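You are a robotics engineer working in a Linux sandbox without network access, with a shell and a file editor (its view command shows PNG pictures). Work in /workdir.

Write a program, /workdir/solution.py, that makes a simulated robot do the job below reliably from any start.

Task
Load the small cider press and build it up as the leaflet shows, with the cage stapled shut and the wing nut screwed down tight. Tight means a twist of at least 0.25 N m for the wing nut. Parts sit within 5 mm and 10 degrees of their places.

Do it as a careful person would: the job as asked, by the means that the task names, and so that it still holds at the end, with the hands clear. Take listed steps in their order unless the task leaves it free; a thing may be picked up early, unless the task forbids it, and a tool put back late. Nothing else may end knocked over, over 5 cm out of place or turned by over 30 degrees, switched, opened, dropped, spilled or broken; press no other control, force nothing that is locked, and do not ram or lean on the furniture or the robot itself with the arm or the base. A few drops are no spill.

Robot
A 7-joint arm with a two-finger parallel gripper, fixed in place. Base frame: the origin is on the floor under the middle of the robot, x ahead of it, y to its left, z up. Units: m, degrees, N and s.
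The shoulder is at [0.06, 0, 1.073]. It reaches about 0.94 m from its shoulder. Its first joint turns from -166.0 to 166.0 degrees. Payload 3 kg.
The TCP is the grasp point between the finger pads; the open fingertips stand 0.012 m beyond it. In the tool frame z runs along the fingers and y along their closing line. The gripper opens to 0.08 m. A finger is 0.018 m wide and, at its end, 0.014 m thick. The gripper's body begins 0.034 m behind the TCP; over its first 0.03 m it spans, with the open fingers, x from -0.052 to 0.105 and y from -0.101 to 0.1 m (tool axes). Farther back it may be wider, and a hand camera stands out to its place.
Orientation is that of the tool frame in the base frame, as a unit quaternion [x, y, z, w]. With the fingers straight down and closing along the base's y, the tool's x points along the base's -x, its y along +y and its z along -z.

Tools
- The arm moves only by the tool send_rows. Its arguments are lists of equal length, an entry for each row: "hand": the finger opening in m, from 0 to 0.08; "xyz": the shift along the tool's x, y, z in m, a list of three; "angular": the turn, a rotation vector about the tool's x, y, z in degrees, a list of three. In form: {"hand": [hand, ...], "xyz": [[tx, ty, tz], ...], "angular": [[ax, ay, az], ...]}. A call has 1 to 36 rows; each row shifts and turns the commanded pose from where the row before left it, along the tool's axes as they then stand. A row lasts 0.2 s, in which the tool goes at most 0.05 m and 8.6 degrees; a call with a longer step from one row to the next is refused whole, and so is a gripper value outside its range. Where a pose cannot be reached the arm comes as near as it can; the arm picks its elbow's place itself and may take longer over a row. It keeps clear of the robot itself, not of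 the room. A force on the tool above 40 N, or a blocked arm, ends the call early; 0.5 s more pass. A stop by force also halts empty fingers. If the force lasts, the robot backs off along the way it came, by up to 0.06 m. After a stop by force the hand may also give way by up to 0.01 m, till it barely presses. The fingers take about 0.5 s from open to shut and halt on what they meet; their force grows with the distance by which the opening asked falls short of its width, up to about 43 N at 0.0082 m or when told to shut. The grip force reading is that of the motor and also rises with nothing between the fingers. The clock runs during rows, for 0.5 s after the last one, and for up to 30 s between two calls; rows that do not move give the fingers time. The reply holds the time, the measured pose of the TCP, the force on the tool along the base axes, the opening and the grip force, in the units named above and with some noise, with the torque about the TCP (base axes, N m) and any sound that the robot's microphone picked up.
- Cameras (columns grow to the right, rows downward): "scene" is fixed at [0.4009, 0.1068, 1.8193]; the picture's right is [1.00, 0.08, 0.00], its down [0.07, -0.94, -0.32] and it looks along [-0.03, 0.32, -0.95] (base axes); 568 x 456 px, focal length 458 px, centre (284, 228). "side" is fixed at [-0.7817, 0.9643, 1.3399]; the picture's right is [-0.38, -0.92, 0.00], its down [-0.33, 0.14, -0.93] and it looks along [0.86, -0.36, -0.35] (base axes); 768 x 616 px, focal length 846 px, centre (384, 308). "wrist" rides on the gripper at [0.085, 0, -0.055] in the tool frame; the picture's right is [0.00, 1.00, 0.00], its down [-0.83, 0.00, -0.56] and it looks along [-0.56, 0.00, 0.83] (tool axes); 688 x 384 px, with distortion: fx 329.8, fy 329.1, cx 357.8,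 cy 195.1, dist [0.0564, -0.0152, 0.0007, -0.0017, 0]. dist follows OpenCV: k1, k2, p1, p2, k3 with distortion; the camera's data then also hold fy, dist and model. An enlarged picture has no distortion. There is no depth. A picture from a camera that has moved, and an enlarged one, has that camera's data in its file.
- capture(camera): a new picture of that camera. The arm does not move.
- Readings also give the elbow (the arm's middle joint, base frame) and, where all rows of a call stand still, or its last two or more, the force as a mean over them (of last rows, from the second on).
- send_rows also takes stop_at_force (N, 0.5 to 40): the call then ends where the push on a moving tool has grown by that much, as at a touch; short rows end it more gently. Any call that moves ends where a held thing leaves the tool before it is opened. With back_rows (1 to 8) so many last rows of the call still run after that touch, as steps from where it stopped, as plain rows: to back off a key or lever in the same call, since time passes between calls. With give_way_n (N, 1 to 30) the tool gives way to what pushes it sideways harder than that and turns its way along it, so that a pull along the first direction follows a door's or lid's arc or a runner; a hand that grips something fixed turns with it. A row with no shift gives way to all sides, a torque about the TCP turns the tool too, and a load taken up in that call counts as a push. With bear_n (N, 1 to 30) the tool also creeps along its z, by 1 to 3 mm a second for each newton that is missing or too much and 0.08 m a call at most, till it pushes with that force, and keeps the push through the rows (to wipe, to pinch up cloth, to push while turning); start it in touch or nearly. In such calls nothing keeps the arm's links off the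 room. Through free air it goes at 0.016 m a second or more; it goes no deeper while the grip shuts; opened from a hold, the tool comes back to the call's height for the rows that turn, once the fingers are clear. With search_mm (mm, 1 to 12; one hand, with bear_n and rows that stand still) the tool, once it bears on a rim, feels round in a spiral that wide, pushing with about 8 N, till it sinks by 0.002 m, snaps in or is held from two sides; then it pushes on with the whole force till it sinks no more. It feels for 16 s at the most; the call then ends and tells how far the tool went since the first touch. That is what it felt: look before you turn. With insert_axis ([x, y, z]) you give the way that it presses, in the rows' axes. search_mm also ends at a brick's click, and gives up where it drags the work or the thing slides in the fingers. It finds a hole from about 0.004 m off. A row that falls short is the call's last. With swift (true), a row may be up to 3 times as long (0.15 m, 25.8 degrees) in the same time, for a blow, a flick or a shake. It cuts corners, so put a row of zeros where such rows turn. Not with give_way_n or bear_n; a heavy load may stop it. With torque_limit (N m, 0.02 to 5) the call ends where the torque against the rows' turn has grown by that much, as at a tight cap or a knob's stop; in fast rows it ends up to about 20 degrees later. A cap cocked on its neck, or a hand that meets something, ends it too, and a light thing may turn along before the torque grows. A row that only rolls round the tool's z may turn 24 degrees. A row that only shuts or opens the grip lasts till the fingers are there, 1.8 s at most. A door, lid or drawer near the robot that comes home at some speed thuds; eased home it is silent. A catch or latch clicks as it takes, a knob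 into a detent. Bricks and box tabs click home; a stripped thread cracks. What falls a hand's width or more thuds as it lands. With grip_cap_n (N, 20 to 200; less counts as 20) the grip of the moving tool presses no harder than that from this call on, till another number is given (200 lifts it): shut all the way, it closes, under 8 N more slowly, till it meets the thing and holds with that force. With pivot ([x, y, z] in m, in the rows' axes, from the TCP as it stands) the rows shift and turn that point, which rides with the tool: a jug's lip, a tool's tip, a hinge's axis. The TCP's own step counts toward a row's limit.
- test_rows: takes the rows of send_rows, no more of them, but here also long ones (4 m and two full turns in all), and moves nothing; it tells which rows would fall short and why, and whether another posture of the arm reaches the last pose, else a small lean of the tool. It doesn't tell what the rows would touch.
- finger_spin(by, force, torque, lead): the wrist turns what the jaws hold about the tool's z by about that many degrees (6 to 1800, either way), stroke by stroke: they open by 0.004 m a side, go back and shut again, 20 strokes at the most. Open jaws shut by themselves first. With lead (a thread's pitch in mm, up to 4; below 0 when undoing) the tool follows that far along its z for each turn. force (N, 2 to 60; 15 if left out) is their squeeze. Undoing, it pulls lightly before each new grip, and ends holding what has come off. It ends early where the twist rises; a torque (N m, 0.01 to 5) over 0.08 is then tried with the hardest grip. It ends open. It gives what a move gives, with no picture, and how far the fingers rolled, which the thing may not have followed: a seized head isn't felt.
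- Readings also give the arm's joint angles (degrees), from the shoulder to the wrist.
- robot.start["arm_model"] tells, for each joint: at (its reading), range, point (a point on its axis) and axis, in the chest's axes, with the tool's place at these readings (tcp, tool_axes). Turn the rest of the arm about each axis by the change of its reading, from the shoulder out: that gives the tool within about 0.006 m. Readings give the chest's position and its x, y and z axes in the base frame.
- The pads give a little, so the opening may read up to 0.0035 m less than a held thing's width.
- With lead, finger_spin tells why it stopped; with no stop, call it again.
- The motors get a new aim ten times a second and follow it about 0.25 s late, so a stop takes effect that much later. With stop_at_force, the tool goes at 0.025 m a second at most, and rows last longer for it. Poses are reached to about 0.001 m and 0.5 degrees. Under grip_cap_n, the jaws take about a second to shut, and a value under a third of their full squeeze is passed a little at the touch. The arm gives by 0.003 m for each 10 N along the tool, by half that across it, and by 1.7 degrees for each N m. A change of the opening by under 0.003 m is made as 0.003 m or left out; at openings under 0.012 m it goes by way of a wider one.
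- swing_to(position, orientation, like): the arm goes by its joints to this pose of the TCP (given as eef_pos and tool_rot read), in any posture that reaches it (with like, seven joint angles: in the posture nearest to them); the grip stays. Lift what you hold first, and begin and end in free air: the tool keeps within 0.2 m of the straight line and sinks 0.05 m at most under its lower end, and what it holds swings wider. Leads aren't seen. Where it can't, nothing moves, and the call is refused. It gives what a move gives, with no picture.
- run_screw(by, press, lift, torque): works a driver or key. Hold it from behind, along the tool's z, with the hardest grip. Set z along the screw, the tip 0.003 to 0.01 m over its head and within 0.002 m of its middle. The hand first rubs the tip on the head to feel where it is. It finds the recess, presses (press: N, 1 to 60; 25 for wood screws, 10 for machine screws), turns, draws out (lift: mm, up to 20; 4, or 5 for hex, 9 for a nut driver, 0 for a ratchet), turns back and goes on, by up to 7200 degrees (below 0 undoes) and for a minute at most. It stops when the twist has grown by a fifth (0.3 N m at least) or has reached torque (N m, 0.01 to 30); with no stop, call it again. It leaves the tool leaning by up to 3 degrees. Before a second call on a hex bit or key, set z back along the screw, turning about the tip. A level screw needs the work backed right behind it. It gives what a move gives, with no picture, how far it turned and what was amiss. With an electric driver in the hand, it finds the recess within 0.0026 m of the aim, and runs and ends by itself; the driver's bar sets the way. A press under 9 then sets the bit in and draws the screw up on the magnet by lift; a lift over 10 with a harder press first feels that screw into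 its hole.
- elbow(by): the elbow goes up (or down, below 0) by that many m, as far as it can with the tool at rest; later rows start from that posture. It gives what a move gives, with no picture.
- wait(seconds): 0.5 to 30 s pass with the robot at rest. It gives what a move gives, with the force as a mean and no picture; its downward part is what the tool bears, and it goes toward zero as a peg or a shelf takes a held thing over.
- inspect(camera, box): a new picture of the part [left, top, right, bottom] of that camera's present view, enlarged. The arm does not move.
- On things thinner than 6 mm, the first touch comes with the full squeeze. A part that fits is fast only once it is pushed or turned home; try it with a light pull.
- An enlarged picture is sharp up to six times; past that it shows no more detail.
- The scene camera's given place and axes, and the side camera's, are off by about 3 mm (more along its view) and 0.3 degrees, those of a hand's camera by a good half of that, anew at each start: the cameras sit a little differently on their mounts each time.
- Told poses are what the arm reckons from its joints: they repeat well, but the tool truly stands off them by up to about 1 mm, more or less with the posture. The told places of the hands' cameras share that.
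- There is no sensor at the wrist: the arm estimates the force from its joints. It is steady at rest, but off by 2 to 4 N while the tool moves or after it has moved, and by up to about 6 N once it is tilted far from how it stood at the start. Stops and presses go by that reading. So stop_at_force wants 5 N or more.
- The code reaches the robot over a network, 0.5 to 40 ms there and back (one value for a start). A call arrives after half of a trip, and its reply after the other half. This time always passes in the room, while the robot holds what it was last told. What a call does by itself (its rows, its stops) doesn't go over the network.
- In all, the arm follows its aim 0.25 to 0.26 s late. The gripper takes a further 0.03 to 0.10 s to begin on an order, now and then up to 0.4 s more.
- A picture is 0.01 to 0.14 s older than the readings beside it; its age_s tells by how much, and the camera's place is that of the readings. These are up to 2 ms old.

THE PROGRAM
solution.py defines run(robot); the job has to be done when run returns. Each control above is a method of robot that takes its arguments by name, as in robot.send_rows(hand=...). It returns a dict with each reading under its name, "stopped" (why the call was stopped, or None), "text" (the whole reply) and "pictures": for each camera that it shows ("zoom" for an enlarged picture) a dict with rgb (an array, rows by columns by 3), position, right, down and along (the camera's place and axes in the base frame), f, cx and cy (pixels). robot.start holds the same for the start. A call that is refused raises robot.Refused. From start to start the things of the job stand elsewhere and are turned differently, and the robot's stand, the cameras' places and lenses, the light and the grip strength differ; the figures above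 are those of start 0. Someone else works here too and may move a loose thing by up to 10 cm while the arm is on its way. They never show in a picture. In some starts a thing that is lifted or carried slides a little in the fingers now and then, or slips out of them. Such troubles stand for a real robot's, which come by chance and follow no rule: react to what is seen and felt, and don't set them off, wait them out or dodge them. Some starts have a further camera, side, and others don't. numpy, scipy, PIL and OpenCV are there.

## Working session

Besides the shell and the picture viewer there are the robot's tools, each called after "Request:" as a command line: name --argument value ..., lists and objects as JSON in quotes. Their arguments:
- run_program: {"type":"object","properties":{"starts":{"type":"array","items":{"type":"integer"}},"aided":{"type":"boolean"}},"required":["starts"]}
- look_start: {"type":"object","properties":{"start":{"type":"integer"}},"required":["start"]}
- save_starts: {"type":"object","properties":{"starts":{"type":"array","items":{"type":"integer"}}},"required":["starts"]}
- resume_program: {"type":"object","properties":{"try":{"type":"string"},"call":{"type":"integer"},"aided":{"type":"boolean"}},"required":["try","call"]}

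Start 0 reads:
time_s: 0.0
eef_pos: [0.1387, 0.3716, 1.1583]
tool_rot: [0.0, 1.0, 0.0, 0.0]
force: [0.0, 0.0, 0.0]
moment: [0.0, 0.0, 0.0]
grip_width: 0.08
gripper_force: 0.1
joint angles: [74.9, -32.6, 2.6, 137.4, 1.4, 75.2, 76.7]
elbow: [0.0299, -0.0962, 1.3841]
chest position: [0.0002, 0.0001, 1.073]
chest axes: [[1.0, 0.0002, 0.0], [-0.0002, 1.0, 0.0], [0.0, 0.0, 1.0]]
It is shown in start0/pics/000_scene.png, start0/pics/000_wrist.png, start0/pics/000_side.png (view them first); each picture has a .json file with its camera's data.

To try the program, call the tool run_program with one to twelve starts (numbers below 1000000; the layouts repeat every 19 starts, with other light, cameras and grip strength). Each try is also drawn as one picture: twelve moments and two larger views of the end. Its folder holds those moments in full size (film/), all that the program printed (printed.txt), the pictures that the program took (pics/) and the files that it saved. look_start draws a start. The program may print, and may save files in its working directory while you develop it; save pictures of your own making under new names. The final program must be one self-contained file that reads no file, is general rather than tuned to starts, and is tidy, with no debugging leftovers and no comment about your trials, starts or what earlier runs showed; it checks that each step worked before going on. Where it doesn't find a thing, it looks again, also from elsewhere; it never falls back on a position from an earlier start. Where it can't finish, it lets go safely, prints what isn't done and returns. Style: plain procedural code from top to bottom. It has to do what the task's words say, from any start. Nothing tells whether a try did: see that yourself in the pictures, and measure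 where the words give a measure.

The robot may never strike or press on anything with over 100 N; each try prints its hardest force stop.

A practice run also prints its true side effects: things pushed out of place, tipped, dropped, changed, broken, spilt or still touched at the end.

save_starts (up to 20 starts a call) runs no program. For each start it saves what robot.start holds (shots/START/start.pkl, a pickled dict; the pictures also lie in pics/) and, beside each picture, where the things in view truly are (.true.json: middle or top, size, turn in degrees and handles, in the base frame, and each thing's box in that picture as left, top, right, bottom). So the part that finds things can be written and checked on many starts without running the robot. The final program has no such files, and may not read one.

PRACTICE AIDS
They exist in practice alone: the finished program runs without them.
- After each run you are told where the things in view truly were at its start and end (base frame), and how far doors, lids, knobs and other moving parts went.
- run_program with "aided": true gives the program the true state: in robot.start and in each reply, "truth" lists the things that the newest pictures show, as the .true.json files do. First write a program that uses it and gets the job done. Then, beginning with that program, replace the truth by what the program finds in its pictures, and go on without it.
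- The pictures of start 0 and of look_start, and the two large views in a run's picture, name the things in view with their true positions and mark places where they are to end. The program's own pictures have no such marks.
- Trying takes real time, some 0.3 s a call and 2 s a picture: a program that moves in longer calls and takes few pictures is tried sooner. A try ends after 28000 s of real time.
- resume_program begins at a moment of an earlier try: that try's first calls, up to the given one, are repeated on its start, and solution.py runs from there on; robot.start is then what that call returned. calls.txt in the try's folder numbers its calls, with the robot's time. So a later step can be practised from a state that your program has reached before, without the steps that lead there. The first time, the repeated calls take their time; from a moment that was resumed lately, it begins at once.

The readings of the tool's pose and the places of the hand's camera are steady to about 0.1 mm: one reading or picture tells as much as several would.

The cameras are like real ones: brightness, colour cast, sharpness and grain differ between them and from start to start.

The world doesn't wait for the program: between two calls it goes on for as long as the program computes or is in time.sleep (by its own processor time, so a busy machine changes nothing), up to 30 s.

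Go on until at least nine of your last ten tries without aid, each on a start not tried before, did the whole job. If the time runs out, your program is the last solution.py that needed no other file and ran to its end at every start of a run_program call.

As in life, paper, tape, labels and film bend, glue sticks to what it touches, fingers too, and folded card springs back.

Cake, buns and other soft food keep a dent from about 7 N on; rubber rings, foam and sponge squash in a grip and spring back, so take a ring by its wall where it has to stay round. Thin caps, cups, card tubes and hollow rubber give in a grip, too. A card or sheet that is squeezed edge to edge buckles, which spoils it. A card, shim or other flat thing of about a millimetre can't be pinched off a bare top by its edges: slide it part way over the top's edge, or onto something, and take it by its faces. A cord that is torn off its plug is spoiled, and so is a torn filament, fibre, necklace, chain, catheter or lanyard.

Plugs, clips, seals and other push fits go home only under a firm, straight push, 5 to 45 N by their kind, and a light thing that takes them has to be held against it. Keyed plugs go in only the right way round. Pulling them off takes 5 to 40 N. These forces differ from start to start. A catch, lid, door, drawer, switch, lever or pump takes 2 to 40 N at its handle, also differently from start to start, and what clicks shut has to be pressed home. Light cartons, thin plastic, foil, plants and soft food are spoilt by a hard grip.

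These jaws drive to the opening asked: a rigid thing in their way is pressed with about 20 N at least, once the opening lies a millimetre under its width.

```bash
cd /workdir; ls -laR . | head -50; cat start0/pics/*.json; nproc; python3 -c "import cv2, scipy, numpy; print(cv2.__version__, scipy.__version__, numpy.__version__)"; pip list 2>/dev/null
```

```text
.:
total 16
drwxr-xr-x  4 agent agent 4096 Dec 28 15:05 .
drwxr-xr-x 22 root  root  4096 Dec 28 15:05 ..
drwxr-xr-x  2 agent agent 4096 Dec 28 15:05 pics
drwxr-xr-x  3 agent agent 4096 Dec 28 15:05 start0

./pics:
total 8
drwxr-xr-x 2 agent agent 4096 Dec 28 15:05 .
drwxr-xr-x 4 agent agent 4096 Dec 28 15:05 ..

./start0:
total 12
drwxr-xr-x 3 agent agent 4096 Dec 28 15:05 .
drwxr-xr-x 4 agent agent 4096 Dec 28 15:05 ..
drwxr-xr-x 2 agent agent 4096 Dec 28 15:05 pics

./start0/pics:
total 1740
drwxr-xr-x 2 agent agent   4096 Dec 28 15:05 .
drwxr-xr-x 3 agent agent   4096 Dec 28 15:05 ..
-rw-r--r-- 1 agent agent    195 Jan  1  1970 000_scene.json
-rw-r--r-- 1 agent agent 509669 Jan  1  1970 000_scene.png
-rw-r--r-- 1 agent agent    199 Jan  1  1970 000_side.json
-rw-r--r-- 1 agent agent 823787 Jan  1  1970 000_side.png
-rw-r--r-- 1 agent agent    272 Jan  1  1970 000_wrist.json
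-rw-r--r-- 1 agent agent 421767 Jan  1  1970 000_wrist.png
{"position": [0.4009, 0.1068, 1.8193], "right": [0.997, 0.0773, 0.0], "down": [0.0732, -0.9437, -0.3227], "along": [-0.025, 0.3218, -0.9465], "f": 458.1, "cx": 284.0, "cy": 228.0, "age_s": 0.044}{"position": [-0.7817, 0.9643, 1.3399], "right": [-0.3837, -0.9234, 0.0], "down": [-0.3278, 0.1362, -0.9349], "along": [0.8633, -0.3587, -0.355], "f": 846.2, "cx": 384.0, "cy": 308.0, "age_s": 0.067}{"position": [0.0537, 0.3718, 1.213], "right": [0.0001, 1.0, 0.001], "down": [0.8273, -0.0006, 0.5617], "along": [0.5617, 0.0008, -0.8273], "f": 329.8, "cx": 357.8, "cy": 195.1, "fy": 329.1, "dist": [0.0564, -0.0152, 0.0007, -0.0017, 0], "model": "radial", "age_s": 0.044}2
4.12.0 1.16.1 2.3.5
```

View /workdir/start0/pics/000_scene.png

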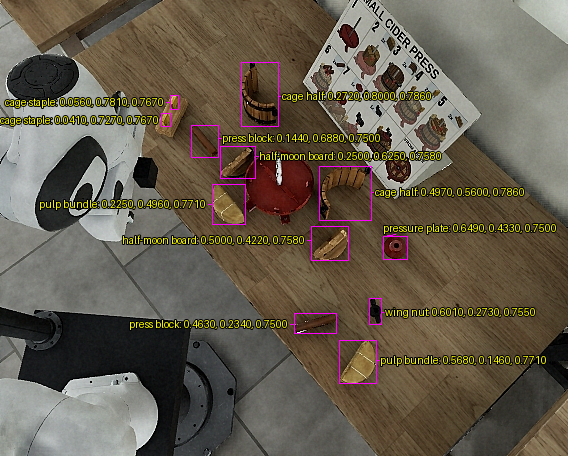

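View /workdir/start0/pics/000_wrist.png

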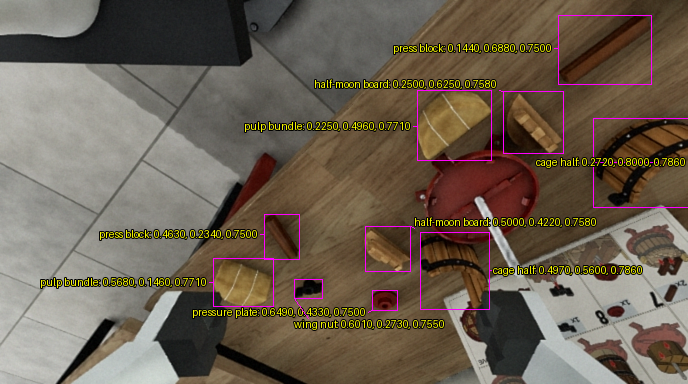

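View /workdir/start0/pics/000_side.png

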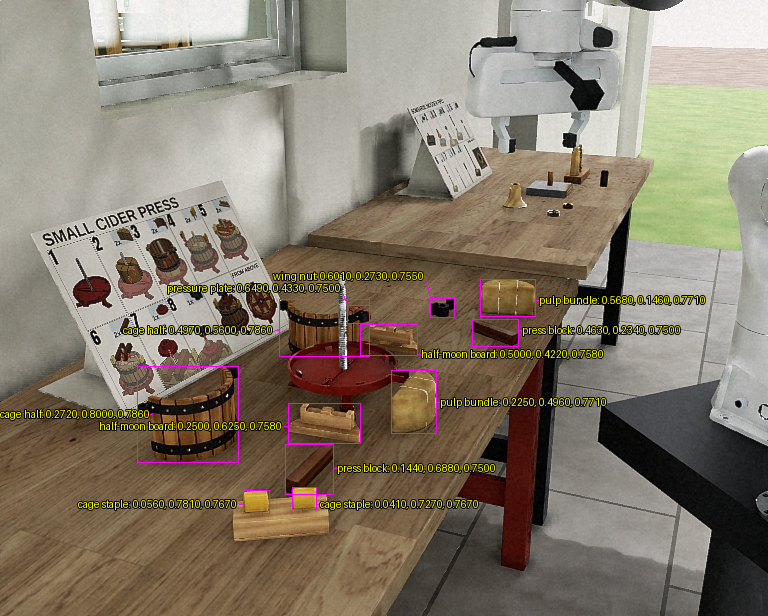

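Request:
save_starts --starts '[0,1,2,3,4,5,6,7,8,9,10,11,12,13,14,15,16,17,18,19]'

```text
shots/0: start.pkl, pics/000_scene.true.json, pics/000_wrist.true.json, pics/000_side.true.json
shots/1: start.pkl, pics/000_scene.true.json, pics/000_wrist.true.json, pics/000_side.true.json
shots/2: start.pkl, pics/000_scene.true.json, pics/000_wrist.true.json, pics/000_side.true.json
shots/3: start.pkl, pics/000_scene.true.json, pics/000_wrist.true.json, pics/000_side.true.json
shots/4: start.pkl, pics/000_scene.true.json, pics/000_wrist.true.json, pics/000_side.true.json
shots/5: start.pkl, pics/000_scene.true.json, pics/000_wrist.true.json, pics/000_side.true.json
shots/6: start.pkl, pics/000_scene.true.json, pics/000_wrist.true.json, pics/000_side.true.json
shots/7: start.pkl, pics/000_scene.true.json, pics/000_wrist.true.json, pics/000_side.true.json
shots/8: start.pkl, pics/000_scene.true.json, pics/000_wrist.true.json, pics/000_side.true.json
shots/9: start.pkl, pics/000_scene.true.json, pics/000_wrist.true.json, pics/000_side.true.json
shots/10: start.pkl, pics/000_scene.true.json, pics/000_wrist.true.json, pics/000_side.true.json
shots/11: start.pkl, pics/000_scene.true.json, pics/000_wrist.true.json, pics/000_side.true.json
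shots/12: start.pkl, pics/000_scene.true.json, pics/000_wrist.true.json, pics/000_side.true.json
shots/13: start.pkl, pics/000_scene.true.json, pics/000_wrist.true.json, pics/000_side.true.json
shots/14: start.pkl, pics/000_scene.true.json, pics/000_wrist.true.json, pics/000_side.true.json
shots/15: start.pkl, pics/000_scene.true.json, pics/000_wrist.true.json, pics/000_side.true.json
shots/16: start.pkl, pics/000_scene.true.json, pics/000_wrist.true.json, pics/000_side.true.json
shots/17: start.pkl, pics/000_scene.true.json, pics/000_wrist.true.json, pics/000_side.true.json
shots/18: start.pkl, pics/000_scene.true.json, pics/000_wrist.true.json, pics/000_side.true.json
shots/19: start.pkl, pics/000_scene.true.json, pics/000_wrist.true.json, pics/000_side.true.json
```

```bash
cd /workdir; ls -R shots | head -30; cat shots/0/pics/*scene*.true.json
```

```text
shots:
0
1
10
11
12
13
14
15
16
17
18
19
2
3
4
5
6
7
8
9

shots/0:
pics
start.pkl

shots/0/pics:
000_scene.json
000_scene.png
000_scene.true.json
{"time_s": 0.0, "things": [{"name": "pulp bundle", "centre": [0.225, 0.496, 0.771], "size": [0.107, 0.046, 0.062], "yaw": 134.0, "tilt": 0, "foot_top_z": [0.74, 0.802], "box": [212, 184, 245, 224]}, {"name": "cage half", "centre": [0.272, 0.8, 0.786], "size": [0.166, 0.063, 0.092], "yaw": 117.0, "tilt": 0, "foot_top_z": [0.74, 0.832], "box": [241, 62, 278, 126]}, {"name": "cage staple", "centre": [0.041, 0.727, 0.767], "size": [0.01, 0.028, 0.045], "yaw": -15.0, "tilt": 0, "foot_top_z": [0.745, 0.79], "box": [161, 113, 170, 126]}, {"name": "half-moon board", "centre": [0.25, 0.625, 0.758], "size": [0.109, 0.048, 0.037], "yaw": -130.0, "tilt": 0, "foot_top_z": [0.74, 0.777], "box": [220, 146, 255, 178]}, {"name": "press block", "centre": [0.144, 0.688, 0.75], "size": [0.018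, 0.096, 0.02], "yaw": 43.0, "tilt": 0, "foot_top_z": [0.74, 0.76], "box": [191, 125, 218, 157]}, {"name": "pulp bundle", "centre": [0.568, 0.146, 0.771], "size": [0.107, 0.046, 0.062], "yaw": -121.0, "tilt": 0, "foot_top_z": [0.74, 0.802], "box": [339, 340, 376, 383]}, {"name": "cage half", "centre": [0.497, 0.56, 0.786], "size": [0.166, 0.063, 0.092], "yaw": 47.0, "tilt": 0, "foot_top_z": [0.74, 0.832], "box": [319, 166, 371, 220]}, {"name": "cage staple", "centre": [0.056, 0.781, 0.767], "size": [0.01, 0.028, 0.045], "yaw": -15.0, "tilt": 0, "foot_top_z": [0.745, 0.79], "box": [170, 95, 178, 109]}, {"name": "half-moon board", "centre": [0.5, 0.422, 0.758], "size": [0.109, 0.048, 0.037], "yaw": -133.0, "tilt": 0, "foot_top_z": [0.74, 0.777], "box": [311, 226, 348, 260]}, {"name": "press block", "centre": [0.463, 0.234, 0.75], "size": [0.018, 0.096, 0.02], "yaw": 111.0, "tilt": 0, "foot_top_z": [0.74, 0.76], "box": [294, 313, 336, 333]}, {"name": "pressure plate", "centre": [0.649, 0.433, 0.75], "size": [0.056, 0.056, 0.021], "yaw": 67.0, "tilt": 0, "foot_top_z": [0.74, 0.761], "box": [383, 236, 407, 259]}, {"name": "wing nut", "centre": [0.601, 0.273, 0.755], "size": [0.058, 0.026, 0.03], "yaw": -73.0, "tilt": 0, "foot_top_z": [0.74, 0.77], "box": [369, 298, 381, 324]}]}
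```

```bash
cd /workdir; cat > dump.py <<'E'
import pickle, json, numpy as np
d=pickle.load(open('shots/0/start.pkl','rb'))
for k,v in d.items():
    if k=='pictures':
        for c,p in v.items(): print(c,{a:(b if a!='rgb' else b.shape) for a,b in p.items()})
    else: print(k,repr(v))
for s in range(20):
    d=pickle.load(open(f'shots/{s}/start.pkl','rb'))
    print(s,d['eef_pos'],d['tool_rot'],list(d['pictures']),d['pictures']['scene']['position'],d['pictures']['scene']['along'],d['pictures']['scene']['f'],d['pictures']['scene']['rgb'].shape)
E
python3 dump.py
python3 - <<'E'
from PIL import Image
import pickle
for g in range(2):
    W=Image.new('RGB',(568*4,456*3))
    for i in range(12):
        s=g*12+i
        if s>19: break
        d=pickle.load(open(f'/workdir/shots/{s}/start.pkl','rb'))
        W.paste(Image.fromarray(d['pictures']['scene']['rgb']),(568*(i%4),456*(i//4)))
    W.save(f'/workdir/m{g}.png')
E
```

```text
stopped None
text 'time_s: 0.0\neef_pos: [0.1387, 0.3716, 1.1583]\ntool_rot: [0.0, 1.0, 0.0, 0.0]\nforce: [0.0, 0.0, 0.0]\nmoment: [0.0, 0.0, 0.0]\ngrip_width: 0.08\ngripper_force: 0.1\njoint angles: [74.9, -32.6, 2.6, 137.4, 1.4, 75.2, 76.7]\nelbow: [0.0299, -0.0962, 1.3841]\nchest position: [0.0002, 0.0001, 1.073]\nchest axes: [[1.0, 0.0002, 0.0], [-0.0002, 1.0, 0.0], [0.0, 0.0, 1.0]]'
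time_s 0.0
eef_pos [0.1387, 0.3716, 1.1583]
tool_rot [0.0, 1.0, 0.0, 0.0]
force [0.0, 0.0, 0.0]
moment [0.0, 0.0, 0.0]
grip_width 0.08
gripper_force 0.1
joint angles [74.9, -32.6, 2.6, 137.4, 1.4, 75.2, 76.7]
elbow [0.0299, -0.0962, 1.3841]
chest position [0.0002, 0.0001, 1.073]
chest axes [[1.0, 0.0002, 0.0], [-0.0002, 1.0, 0.0], [0.0, 0.0, 1.0]]
scene {'position': array([0.4009, 0.1068, 1.8193]), 'right': array([0.997 , 0.0773, 0.    ]), 'down': array([ 0.0732, -0.9437, -0.3227]), 'along': array([-0.025 ,  0.3218, -0.9465]), 'f': 458.1, 'cx': 284.0, 'cy': 228.0, 'age_s': 0.044, 'rgb': (456, 568, 3)}
wrist {'position': array([0.0537, 0.3718, 1.213 ]), 'right': array([1.e-04, 1.e+00, 1.e-03]), 'down': array([ 8.273e-01, -6.000e-04,  5.617e-01]), 'along': array([ 5.617e-01,  8.000e-04, -8.273e-01]), 'f': 329.8, 'cx': 357.8, 'cy': 195.1, 'fy': 329.1, 'dist': array([ 0.0564, -0.0152,  0.0007, -0.0017,  0.    ]), 'model': 'radial', 'age_s': 0.044, 'rgb': (384, 688, 3)}
side {'position': array([-0.7817,  0.9643,  1.3399]), 'right': array([-0.3837, -0.9234,  0.    ]), 'down': array([-0.3278,  0.1362, -0.9349]), 'along': array([ 0.8633, -0.3587, -0.355 ]), 'f': 846.2, 'cx': 384.0, 'cy': 308.0, 'age_s': 0.067, 'rgb': (616, 768, 3)}
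arm_model {'at': [74.89, -32.58, 2.56, 137.36, 1.44, 75.18, 76.66], 'range': [[-164.0, 164.0], [-99.0, 99.0], [-164.0, 164.0], [6.0, 174.0], [-164.0, 164.0], [-33.0, 179.0], [-209.0, 119.0]], 'point': [[0.06, 0.0, 0.0], [0.06, 0.0, 0.0], [0.0157, -0.1643, 0.2663], [0.0302, -0.0963, 0.3107], [0.1185, 0.286, 0.2923], [0.1185, 0.286, 0.2923], [0.1388, 0.3717, 0.1853]], 'axis': [[0.0, 0.0, 1.0], [-0.9654, 0.2606, 0.0], [-0.1403, -0.5198, 0.8427], [-0.9743, 0.2239, -0.0241], [0.2226, 0.9408, -0.2555], [-0.9731, 0.2302, 0.0002], [-0.0001, 0.0003, -1.0]], 'slides': [False, False, False, False, False, False, False], 'tcp': [0.1388, 0.3717, 0.0853], 'tool_axes': [[-1.0, -0.0005, 0.0001], [-0.0005, 1.0, 0.0003], [-0.0001, 0.0003, -1.0]]}
0 [0.1387, 0.3716, 1.1583] [0.0, 1.0, 0.0, 0.0] ['scene', 'wrist', 'side'] [0.4009 0.1068 1.8193] [-0.025   0.3218 -0.9465] 458.1 (456, 568, 3)
1 [0.5399, -0.0505, 1.1383] [-0.001, 1.0, 0.0, -0.001] ['scene', 'wrist', 'side'] [0.0247 0.4219 1.8701] [ 0.3459 -0.0917 -0.9338] 399.2 (456, 568, 3)
2 [0.524, 0.1797, 1.1358] [0.0, 1.0, 0.0, 0.0] ['scene', 'wrist', 'side'] [ 0.4185 -0.1679  1.9636] [ 0.1281 -0.0416 -0.9909] 504.8 (456, 568, 3)
3 [0.3172, 0.3666, 1.1194] [0.0, 1.0, -0.001, -0.001] ['scene', 'wrist', 'side'] [0.0689 0.1958 2.2487] [ 0.2868  0.1405 -0.9476] 626.4 (456, 568, 3)
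4 [0.3867, 0.0893, 1.0841] [0.0, 1.0, 0.0, 0.0] ['scene', 'wrist', 'side'] [0.0324 0.2891 2.2492] [ 0.1765  0.0332 -0.9837] 602.4 (456, 568, 3)
5 [0.3936, 0.116, 1.1628] [0.0, 1.0, 0.0, 0.0] ['scene', 'wrist', 'side'] [0.5085 0.2244 1.8683] [-0.1543  0.2306 -0.9607] 528.9 (456, 568, 3)
6 [0.3055, 0.3469, 1.1298] [0.0, 1.0, 0.0, 0.001] ['scene', 'wrist', 'side'] [0.0482 0.5693 1.874 ] [ 0.2894 -0.1203 -0.9496] 406.9 (456, 568, 3)
7 [0.169, 0.5329, 1.1299] [0.0, 1.0, 0.0, 0.0] ['scene', 'wrist', 'side'] [0.4674 0.115  1.8746] [-0.0634  0.31   -0.9486] 485.5 (456, 568, 3)
8 [0.3885, 0.1174, 1.1244] [0.001, 1.0, 0.0, -0.001] ['scene', 'wrist', 'side'] [0.4055 0.2857 1.8849] [ 0.2418 -0.2741 -0.9308] 499.7 (456, 568, 3)
9 [0.3978, 0.1004, 1.1066] [0.0, 1.0, 0.0, 0.0] ['scene', 'wrist', 'side'] [0.3758 0.1515 1.9181] [ 0.219  -0.0444 -0.9747] 518.6 (456, 568, 3)
10 [0.4998, -0.0207, 1.0815] [0.0, 1.0, 0.0, 0.0] ['scene', 'wrist', 'side'] [0.2902 0.2072 1.9017] [ 0.1754  0.1819 -0.9675] 561.5 (456, 568, 3)
11 [0.3436, 0.4419, 1.0713] [0.0, 1.0, 0.0, 0.0] ['scene', 'wrist', 'side'] [0.3718 0.2372 1.9246] [ 0.1115  0.183  -0.9768] 623.4 (456, 568, 3)
12 [0.4217, 0.3533, 1.1622] [0.0, 1.0, 0.001, 0.0] ['scene', 'wrist', 'side'] [0.5017 0.5087 1.9395] [-0.0924 -0.0955 -0.9911] 537.3 (456, 568, 3)
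13 [0.4745, 0.2741, 1.0977] [0.0, 1.0, 0.0, 0.0] ['scene', 'wrist', 'side'] [0.4401 0.7485 2.2129] [-0.0619 -0.2244 -0.9725] 626.4 (456, 568, 3)
14 [-0.0122, 0.3848, 1.1556] [0.0, 1.0, -0.001, 0.0] ['scene', 'wrist', 'side'] [0.085  0.2242 1.8907] [ 0.2346  0.2726 -0.9331] 524.6 (456, 568, 3)
15 [0.3089, 0.3739, 1.0969] [0.0, 1.0, -0.001, 0.0] ['scene', 'wrist', 'side'] [0.4332 0.3162 1.95  ] [-0.0311  0.0332 -0.999 ] 426.7 (456, 568, 3)
16 [0.3634, 0.3564, 1.083] [0.0, 1.0, 0.0, 0.0] ['scene', 'wrist', 'side'] [0.4802 0.5645 1.9362] [ 0.0071 -0.097  -0.9953] 412.8 (456, 568, 3)
17 [0.3403, 0.1743, 1.1426] [-0.002, 1.0, 0.0, 0.0] ['scene', 'wrist', 'side'] [0.2108 0.4439 1.8979] [ 0.2252  0.0033 -0.9743] 368.4 (456, 568, 3)
18 [0.1645, 0.439, 1.1293] [0.0, 1.0, -0.001, -0.001] ['scene', 'wrist', 'side'] [0.3975 0.1566 1.8752] [ 0.0621  0.2729 -0.96  ] 487.1 (456, 568, 3)
19 [0.1813, 0.437, 1.1068] [-0.001, 1.0, 0.0, 0.0] ['scene', 'wrist', 'side'] [-0.1115  0.5033  2.1655] [ 0.3013 -0.0275 -0.9531] 626.4 (456, 568, 3)
```

View /workdir/m0.png

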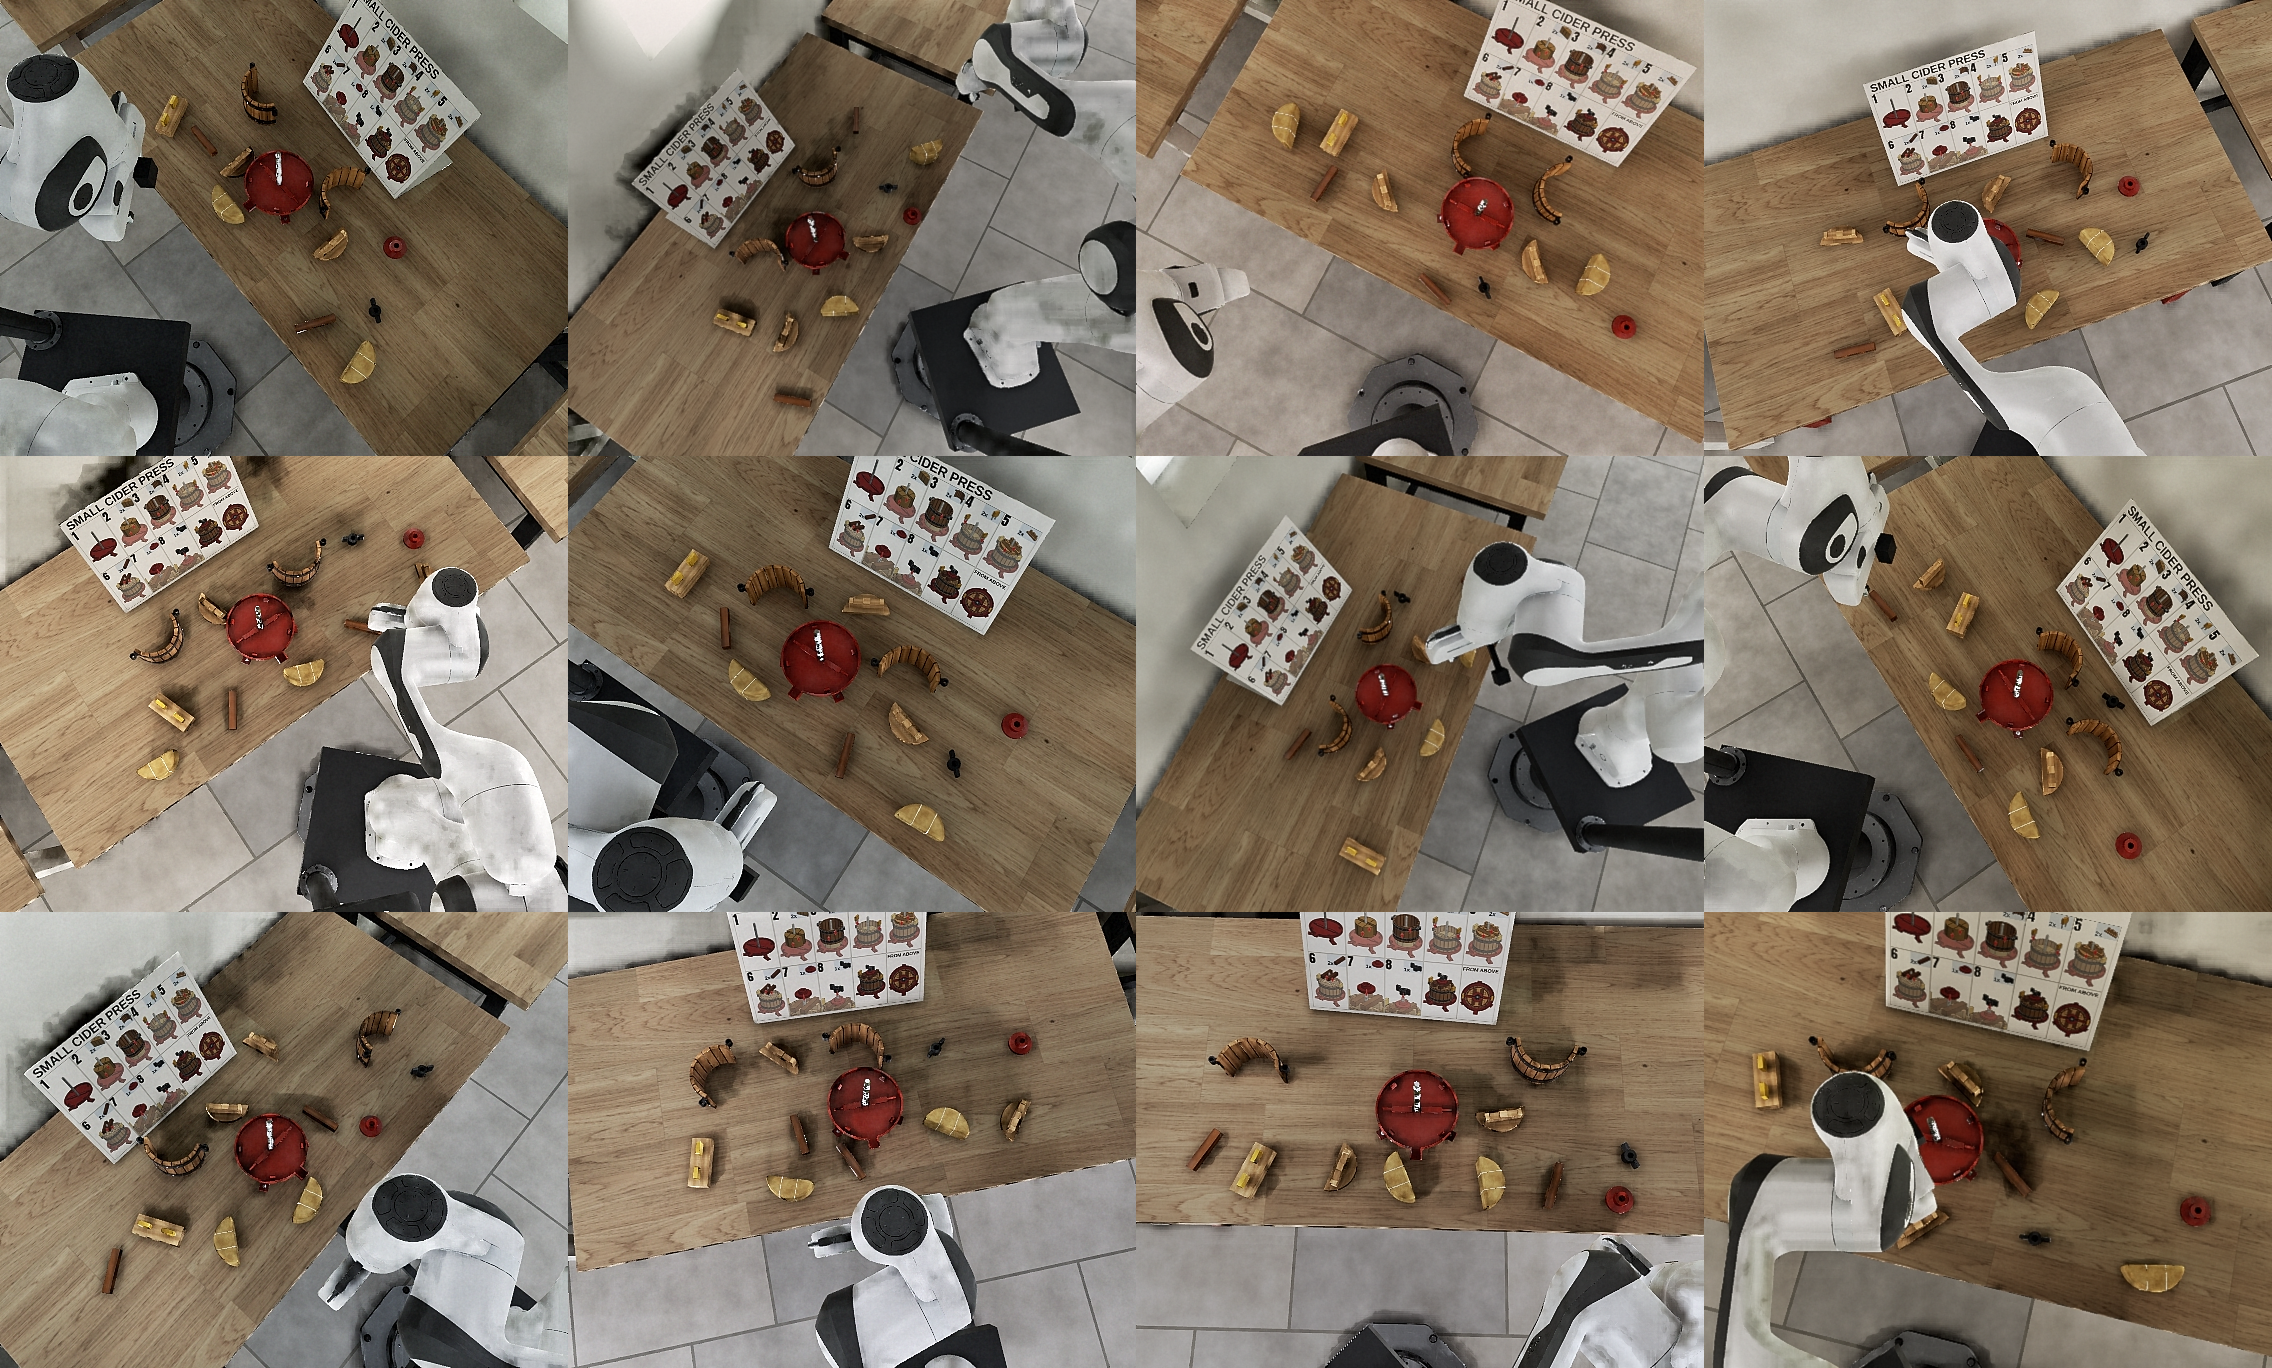

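View /workdir/m1.png

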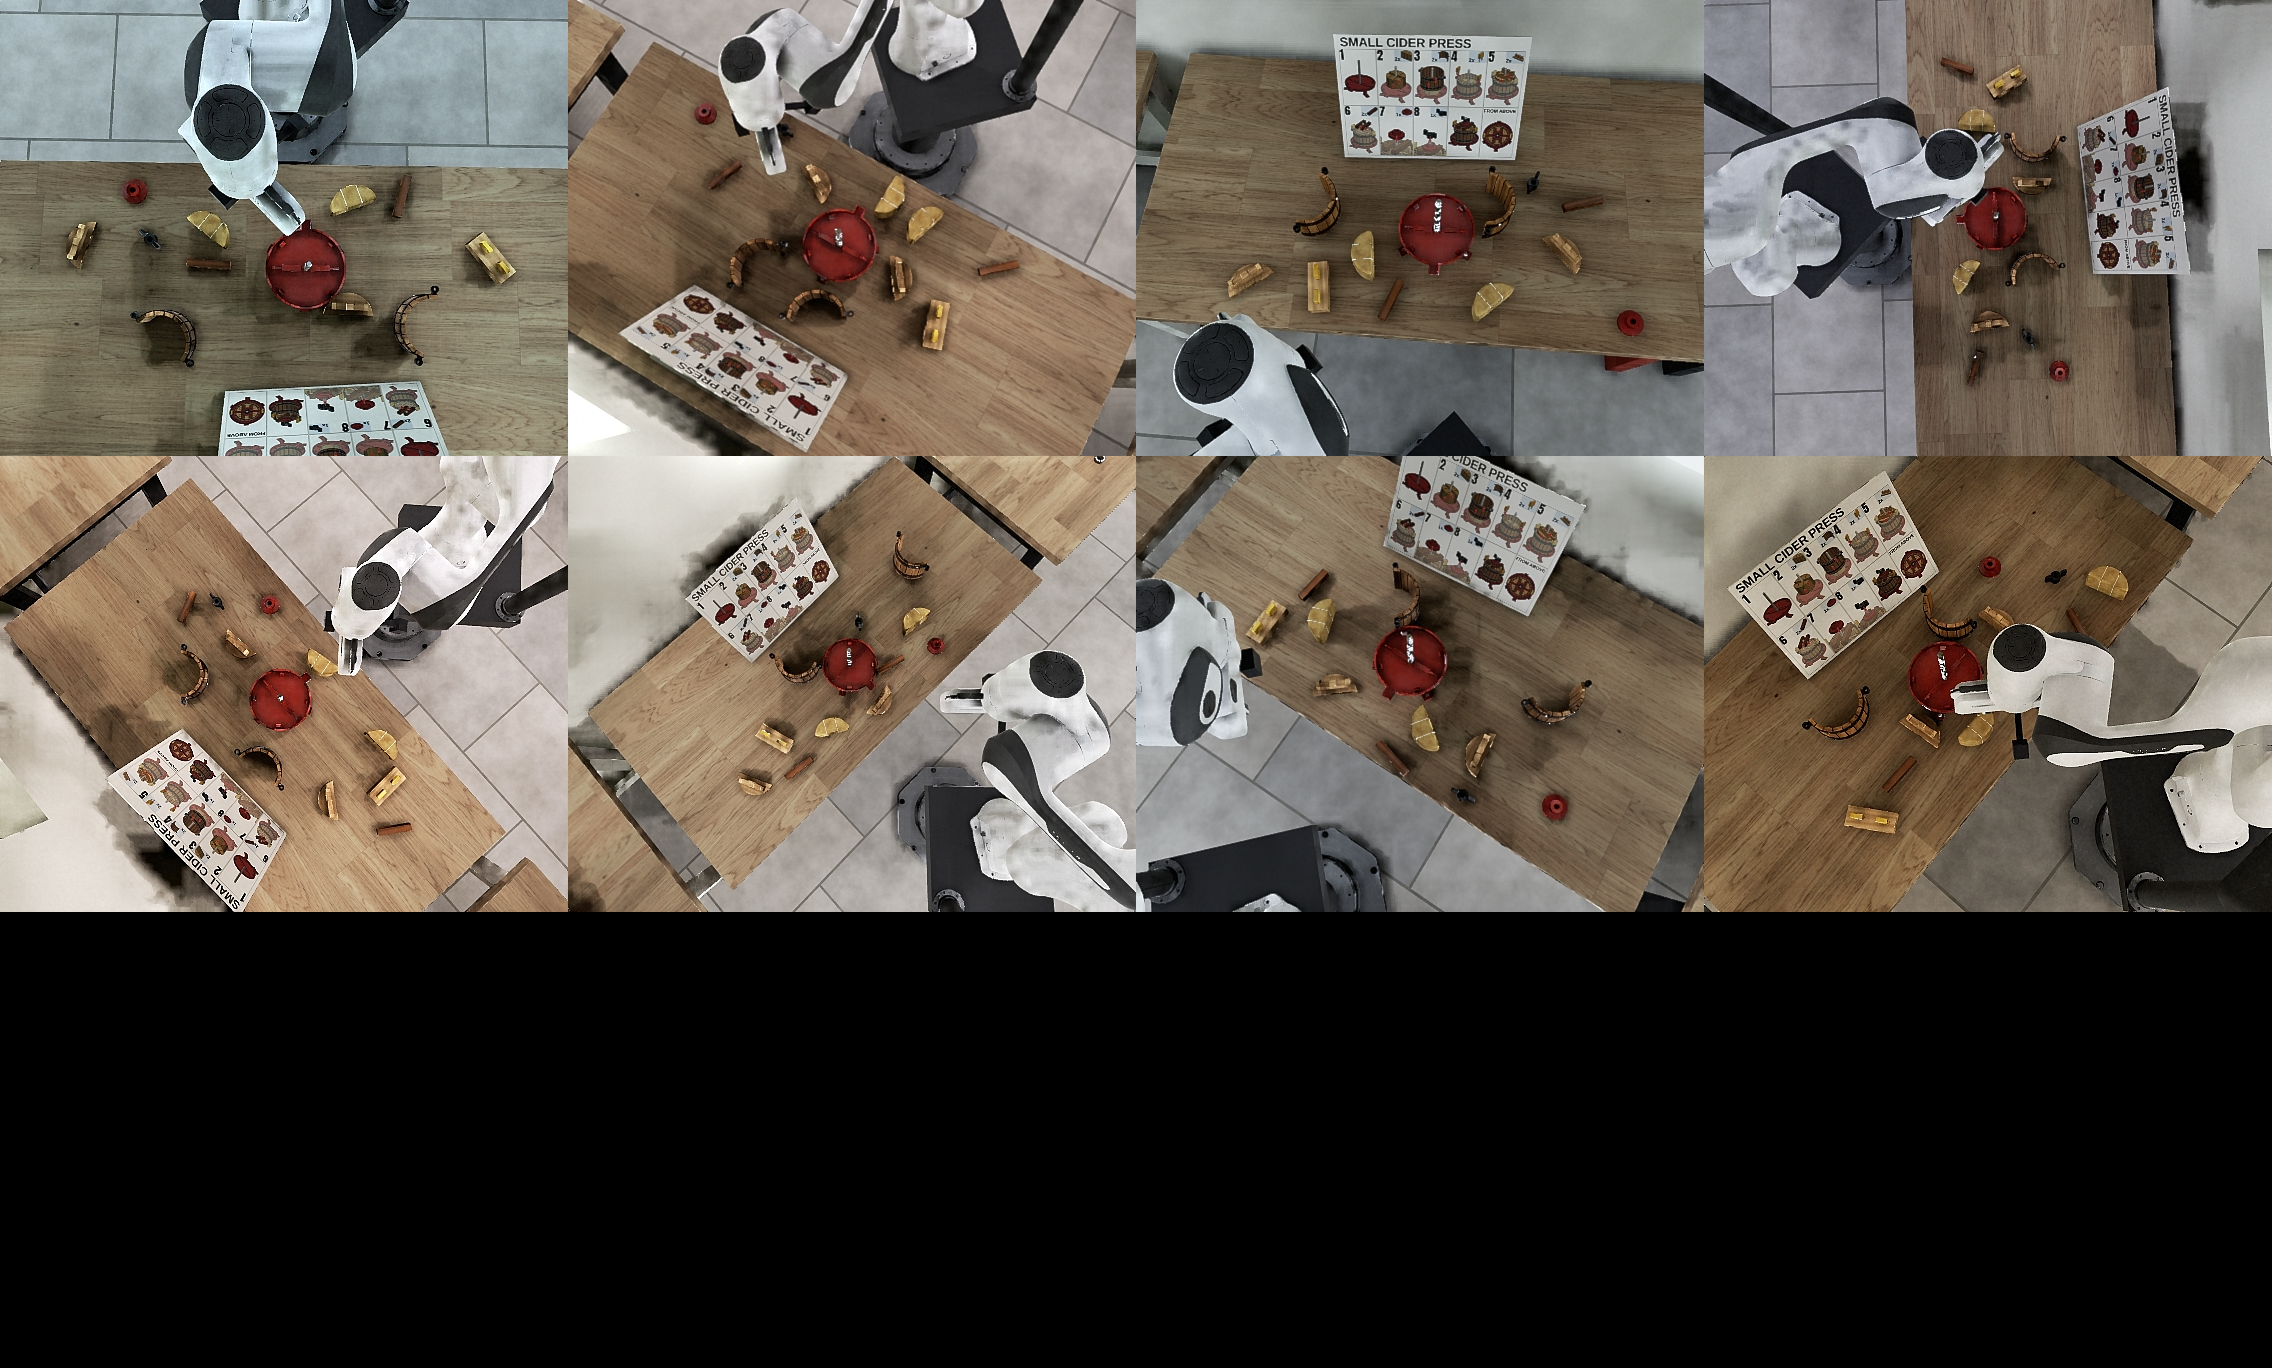

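```bash
cd /workdir; cat > solution.py <<'E'
import numpy as np
from PIL import Image
def run(robot):
    print([a for a in dir(robot) if not a.startswith('_')])
    def z(cam,box,name):
        r=robot.inspect(camera=cam,box=box)
        p=r['pictures']['zoom']
        print(name,{k:(v if k!='rgb' else v.shape) for k,v in p.items()}, r.keys())
        print(r['text'])
        Image.fromarray(p['rgb']).save(name+'.png')
    z('side',[25,175,165,315],'z1')
    z('side',[135,175,275,315],'z2')
    z('side',[70,285,210,425],'z3')
    z('side',[165,240,305,380],'z4')
    z('scene',[300,0,400,100],'z5')
    z('scene',[380,50,480,150],'z6')
    z('scene',[340,100,440,200],'z7')
    z('scene',[300,60,400,160],'z8')
    z('scene',[230,135,330,235],'z9')
    z('side',[275,270,415,410],'z10')
    z('side',[220,440,350,570],'z11')
    z('side',[120,350,250,480],'z12')
    print(robot.start.get('truth'))
E
```

```text
(no output)
```

Request:
run_program --starts '[0]' --aided true

```text
start 0: the program ran to its end; ended at 3 s after 12 calls; force stops 0; side effects: none; picture: runs/002_start0/film.png
truly, at the start (base frame, m): pulp bundle middle [0.225, 0.496, 0.771], turned 134.0 degrees; cage half middle [0.272, 0.8, 0.786], turned 117.0 degrees; cage staple middle [0.041, 0.727, 0.767], turned -15.0 degrees; half-moon board middle [0.25, 0.625, 0.758], turned -130.0 degrees; press block middle [0.144, 0.688, 0.75], turned 43.0 degrees; pulp bundle middle [0.568, 0.146, 0.771], turned -121.0 degrees; cage half middle [0.497, 0.56, 0.786], turned 47.0 degrees; cage staple middle [0.056, 0.781, 0.767], turned -15.0 degrees; half-moon board middle [0.5, 0.422, 0.758], turned -133.0 degrees; press block middle [0.463, 0.234, 0.75], turned 111.0 degrees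; pressure plate middle [0.649, 0.433, 0.75], turned 67.0 degrees; wing nut middle [0.601, 0.273, 0.755], turned -73.0 degrees
truly, at the end (base frame, m): pulp bundle middle [0.225, 0.496, 0.771], turned 134.0 degrees; cage half middle [0.272, 0.8, 0.786], turned 117.0 degrees; cage staple middle [0.041, 0.727, 0.767], turned -15.0 degrees; half-moon board middle [0.25, 0.625, 0.758], turned -130.0 degrees; press block middle [0.144, 0.688, 0.75], turned 43.0 degrees; pulp bundle middle [0.568, 0.146, 0.771], turned -121.0 degrees; cage half middle [0.497, 0.56, 0.786], turned 47.0 degrees; cage staple middle [0.056, 0.781, 0.767], turned -15.0 degrees; half-moon board middle [0.5, 0.422, 0.758], turned -133.0 degrees; press block middle [0.463, 0.234, 0.75], turned 111.0 degrees; pressure plate middle [0.649, 0.433, 0.75], turned 67.0 degrees; wing nut middle [0.601, 0.273, 0.755], turned -73.0 degrees
817,  0.9643,  1.3399]), 'right': array([-0.3837, -0.9234,  0.    ]), 'down': array([-0.3278,  0.1362, -0.9349]), 'along': array([ 0.8633, -0.3587, -0.355 ]), 'f': 4009.8, 'cx': 853.1, 'cy': -625.5, 'age_s': 0.04, 'rgb': (616, 768, 3)} dict_keys(['stopped', 'text', '4.74 times; it has an f, cx and cy of its own', 'truth', 'pictures'])
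4.74 times; it has an f, cx and cy of its own
z12 {'position': array([-0.7817,  0.9643,  1.3399]), 'right': array([-0.3837, -0.9234,  0.    ]), 'down': array([-0.3278,  0.1362, -0.9349]), 'along': array([ 0.8633, -0.3587, -0.355 ]), 'f': 4009.8, 'cx': 1327.0, 'cy': -199.0, 'age_s': 0.104, 'rgb': (616, 768, 3)} dict_keys(['stopped', 'text', '4.74 times; it has an f, cx and cy of its own', 'truth', 'pictures'])
4.74 times; it has an f, cx and cy of its own
[{'name': 'pulp bundle', 'centre': [0.225, 0.496, 0.771], 'size': [0.107, 0.046, 0.062], 'yaw': 134.0, 'tilt': 0, 'foot_top_z': [0.74, 0.802]}, {'name': 'cage half', 'centre': [0.272, 0.8, 0.786], 'size': [0.166, 0.063, 0.092], 'yaw': 117.0, 'tilt': 0, 'foot_top_z': [0.74, 0.832]}, {'name': 'cage staple', 'centre': [0.041, 0.727, 0.767], 'size': [0.01, 0.028, 0.045], 'yaw': -15.0, 'tilt': 0, 'foot_top_z': [0.745, 0.79]}, {'name': 'half-moon board', 'centre': [0.25, 0.625, 0.758], 'size': [0.109, 0.048, 0.037], 'yaw': -130.0, 'tilt': 0, 'foot_top_z': [0.74, 0.777]}, {'name': 'press block', 'centre': [0.144, 0.688, 0.75], 'size': [0.018, 0.096, 0.02], 'yaw': 43.0, 'tilt': 0, 'foot_top_z': [0.74, 0.76]}, {'name': 'pulp bundle', 'centre': [0.568, 0.146, 0.771], 'size': [0.107, 0.046, 0.062], 'yaw': -121.0, 'tilt': 0, 'foot_top_z': [0.74, 0.802]}, {'name': 'cage half', 'centre': [0.497, 0.56, 0.786], 'size': [0.166, 0.063, 0.092], 'yaw': 47.0, 'tilt': 0, 'foot_top_z': [0.74, 0.832]}, {'name': 'cage staple', 'centre': [0.056, 0.781, 0.767], 'size': [0.01, 0.028, 0.045], 'yaw': -15.0, 'tilt': 0, 'foot_top_z': [0.745, 0.79]}, {'name': 'half-moon board', 'centre': [0.5, 0.422, 0.758], 'size': [0.109, 0.048, 0.037], 'yaw': -133.0, 'tilt': 0, 'foot_top_z': [0.74, 0.777]}, {'name': 'press block', 'centre': [0.463, 0.234, 0.75], 'size':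 [0.018, 0.096, 0.02], 'yaw': 111.0, 'tilt': 0, 'foot_top_z': [0.74, 0.76]}, {'name': 'pressure plate', 'centre': [0.649, 0.433, 0.75], 'size': [0.056, 0.056, 0.021], 'yaw': 67.0, 'tilt': 0, 'foot_top_z': [0.74, 0.761]}, {'name': 'wing nut', 'centre': [0.601, 0.273, 0.755], 'size': [0.058, 0.026, 0.03], 'yaw': -73.0, 'tilt': 0, 'foot_top_z': [0.74, 0.77]}]
```

```bash
cd /workdir; ls -R runs/002_start0; head -c 1500 runs/002_start0/printed.txt; cat runs/002_start0/calls.txt; cat > mont.py <<'E'
import sys
from PIL import Image
def mont(files,cols,out,scale=1):
    ims=[Image.open(f).convert('RGB') for f in files]
    ims=[i.resize((int(i.width*scale),int(i.height*scale)),Image.LANCZOS) for i in ims]
    w=max(i.width for i in ims);h=max(i.height for i in ims)
    W=Image.new('RGB',(w*cols,h*((len(ims)+cols-1)//cols)))
    for k,i in enumerate(ims): W.paste(i,(w*(k%cols),h*(k//cols)))
    W.save(out)
if __name__=='__main__':
    mont(sys.argv[4:],int(sys.argv[2]),sys.argv[1],float(sys.argv[3]))
E
R=$(dirname $(find runs/002_start0 -name z1.png)); python3 mont.py a.png 2 1 $R/z{1,2,3,4}.png; python3 mont.py b.png 2 1 $R/z{5,6,7,8}.png; python3 mont.py c.png 2 1 $R/z{9,10,11,12}.png
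```

```text
runs/002_start0:
calls.txt
film
film.png
pics
printed.txt
solution.py
z1.png
z10.png
z11.png
z12.png
z2.png
z3.png
z4.png
z5.png
z6.png
z7.png
z8.png
z9.png

runs/002_start0/film:
00_0s.png
01_0s.png
02_0s.png
03_0s.png
04_0s.png
05_0s.png
06_3s.png
07_3s.png
08_3s.png
09_3s.png
10_3s.png
11_3s.png

runs/002_start0/pics:
000_scene.json
000_scene.png
000_side.json
000_side.png
000_wrist.json
000_wrist.png
001_zoom.json
001_zoom.png
002_zoom.json
002_zoom.png
003_zoom.json
003_zoom.png
004_zoom.json
004_zoom.png
005_zoom.json
005_zoom.png
006_zoom.json
006_zoom.png
007_zoom.json
007_zoom.png
008_zoom.json
008_zoom.png
009_zoom.json
009_zoom.png
010_zoom.json
010_zoom.png
011_zoom.json
011_zoom.png
012_zoom.json
012_zoom.png
['Refused', 'start']
z1 {'position': array([-0.7817,  0.9643,  1.3399]), 'right': array([-0.3837, -0.9234,  0.    ]), 'down': array([-0.3278,  0.1362, -0.9349]), 'along': array([ 0.8633, -0.3587, -0.355 ]), 'f': 3723.4, 'cx': 1655.6, 'cy': 585.2, 'age_s': 0.05, 'rgb': (616, 768, 3)} dict_keys(['stopped', 'text', '4.40 times; it has an f, cx and cy of its own', 'truth', 'pictures'])
4.40 times; it has an f, cx and cy of its own
z2 {'position': array([-0.7817,  0.9643,  1.3399]), 'right': array([-0.3837, -0.9234,  0.    ]), 'down': array([-0.3278,  0.1362, -0.9349]), 'along': array([ 0.8633, -0.3587, -0.355 ]), 'f': 3723.4, 'cx': 1171.6, 'cy': 585.2, 'age_s': 0.054, 'rgb': (616, 768, 3)} dict_keys(['stopped', 'text', '4.40 times; it has an f, cx and cy of its own', 'truth', 'pictures'])
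4.40 times; it has an f, cx and cy of its own
z3 {'position': array([-0.7817,  0.9643,  1.3399]), 'right': array([-0.3837, -0.9234,  0.    ]), 'down': array([-0.3278,  0.1362, -0.9349]), 'along': array([ 0.8633, -0.3587, -0.355 ]), 'f': 3723.4, 'cx': 1457.6, 'cy': 101.2, 'age_s': 0.058, 'rgb': (616, 768, 3)} dict_keys(['stopped', 'text', '4.40 times; it has an f, cx and cy of its own', 'truth', 'pictures'])
4.40 times; it has an f, cx and cy of its own
z4 {'position': array([-0.7817,  0.9643,  1.3399]), 'right': array([-0.3837, -0.9234,  0.    ]), 'down': array([-0.3278,  0.1362, -0.9349]), 'along': array([ 0.8633, -0.3587, -0.355 ]), 'f': 3723.4, 'cx': 1039.6, 'cy': 299.2, 'age_s': 0.061, 'rgb'1 0.1 s inspect
2 0.3 s inspect
3 0.6 s inspect
4 0.9 s inspect
5 1.1 s inspect
6 1.3 s inspect
7 1.4 s inspect
8 1.6 s inspect
9 1.7 s inspect
10 1.9 s inspect
11 2.2 s inspect
12 2.5 s inspect
```

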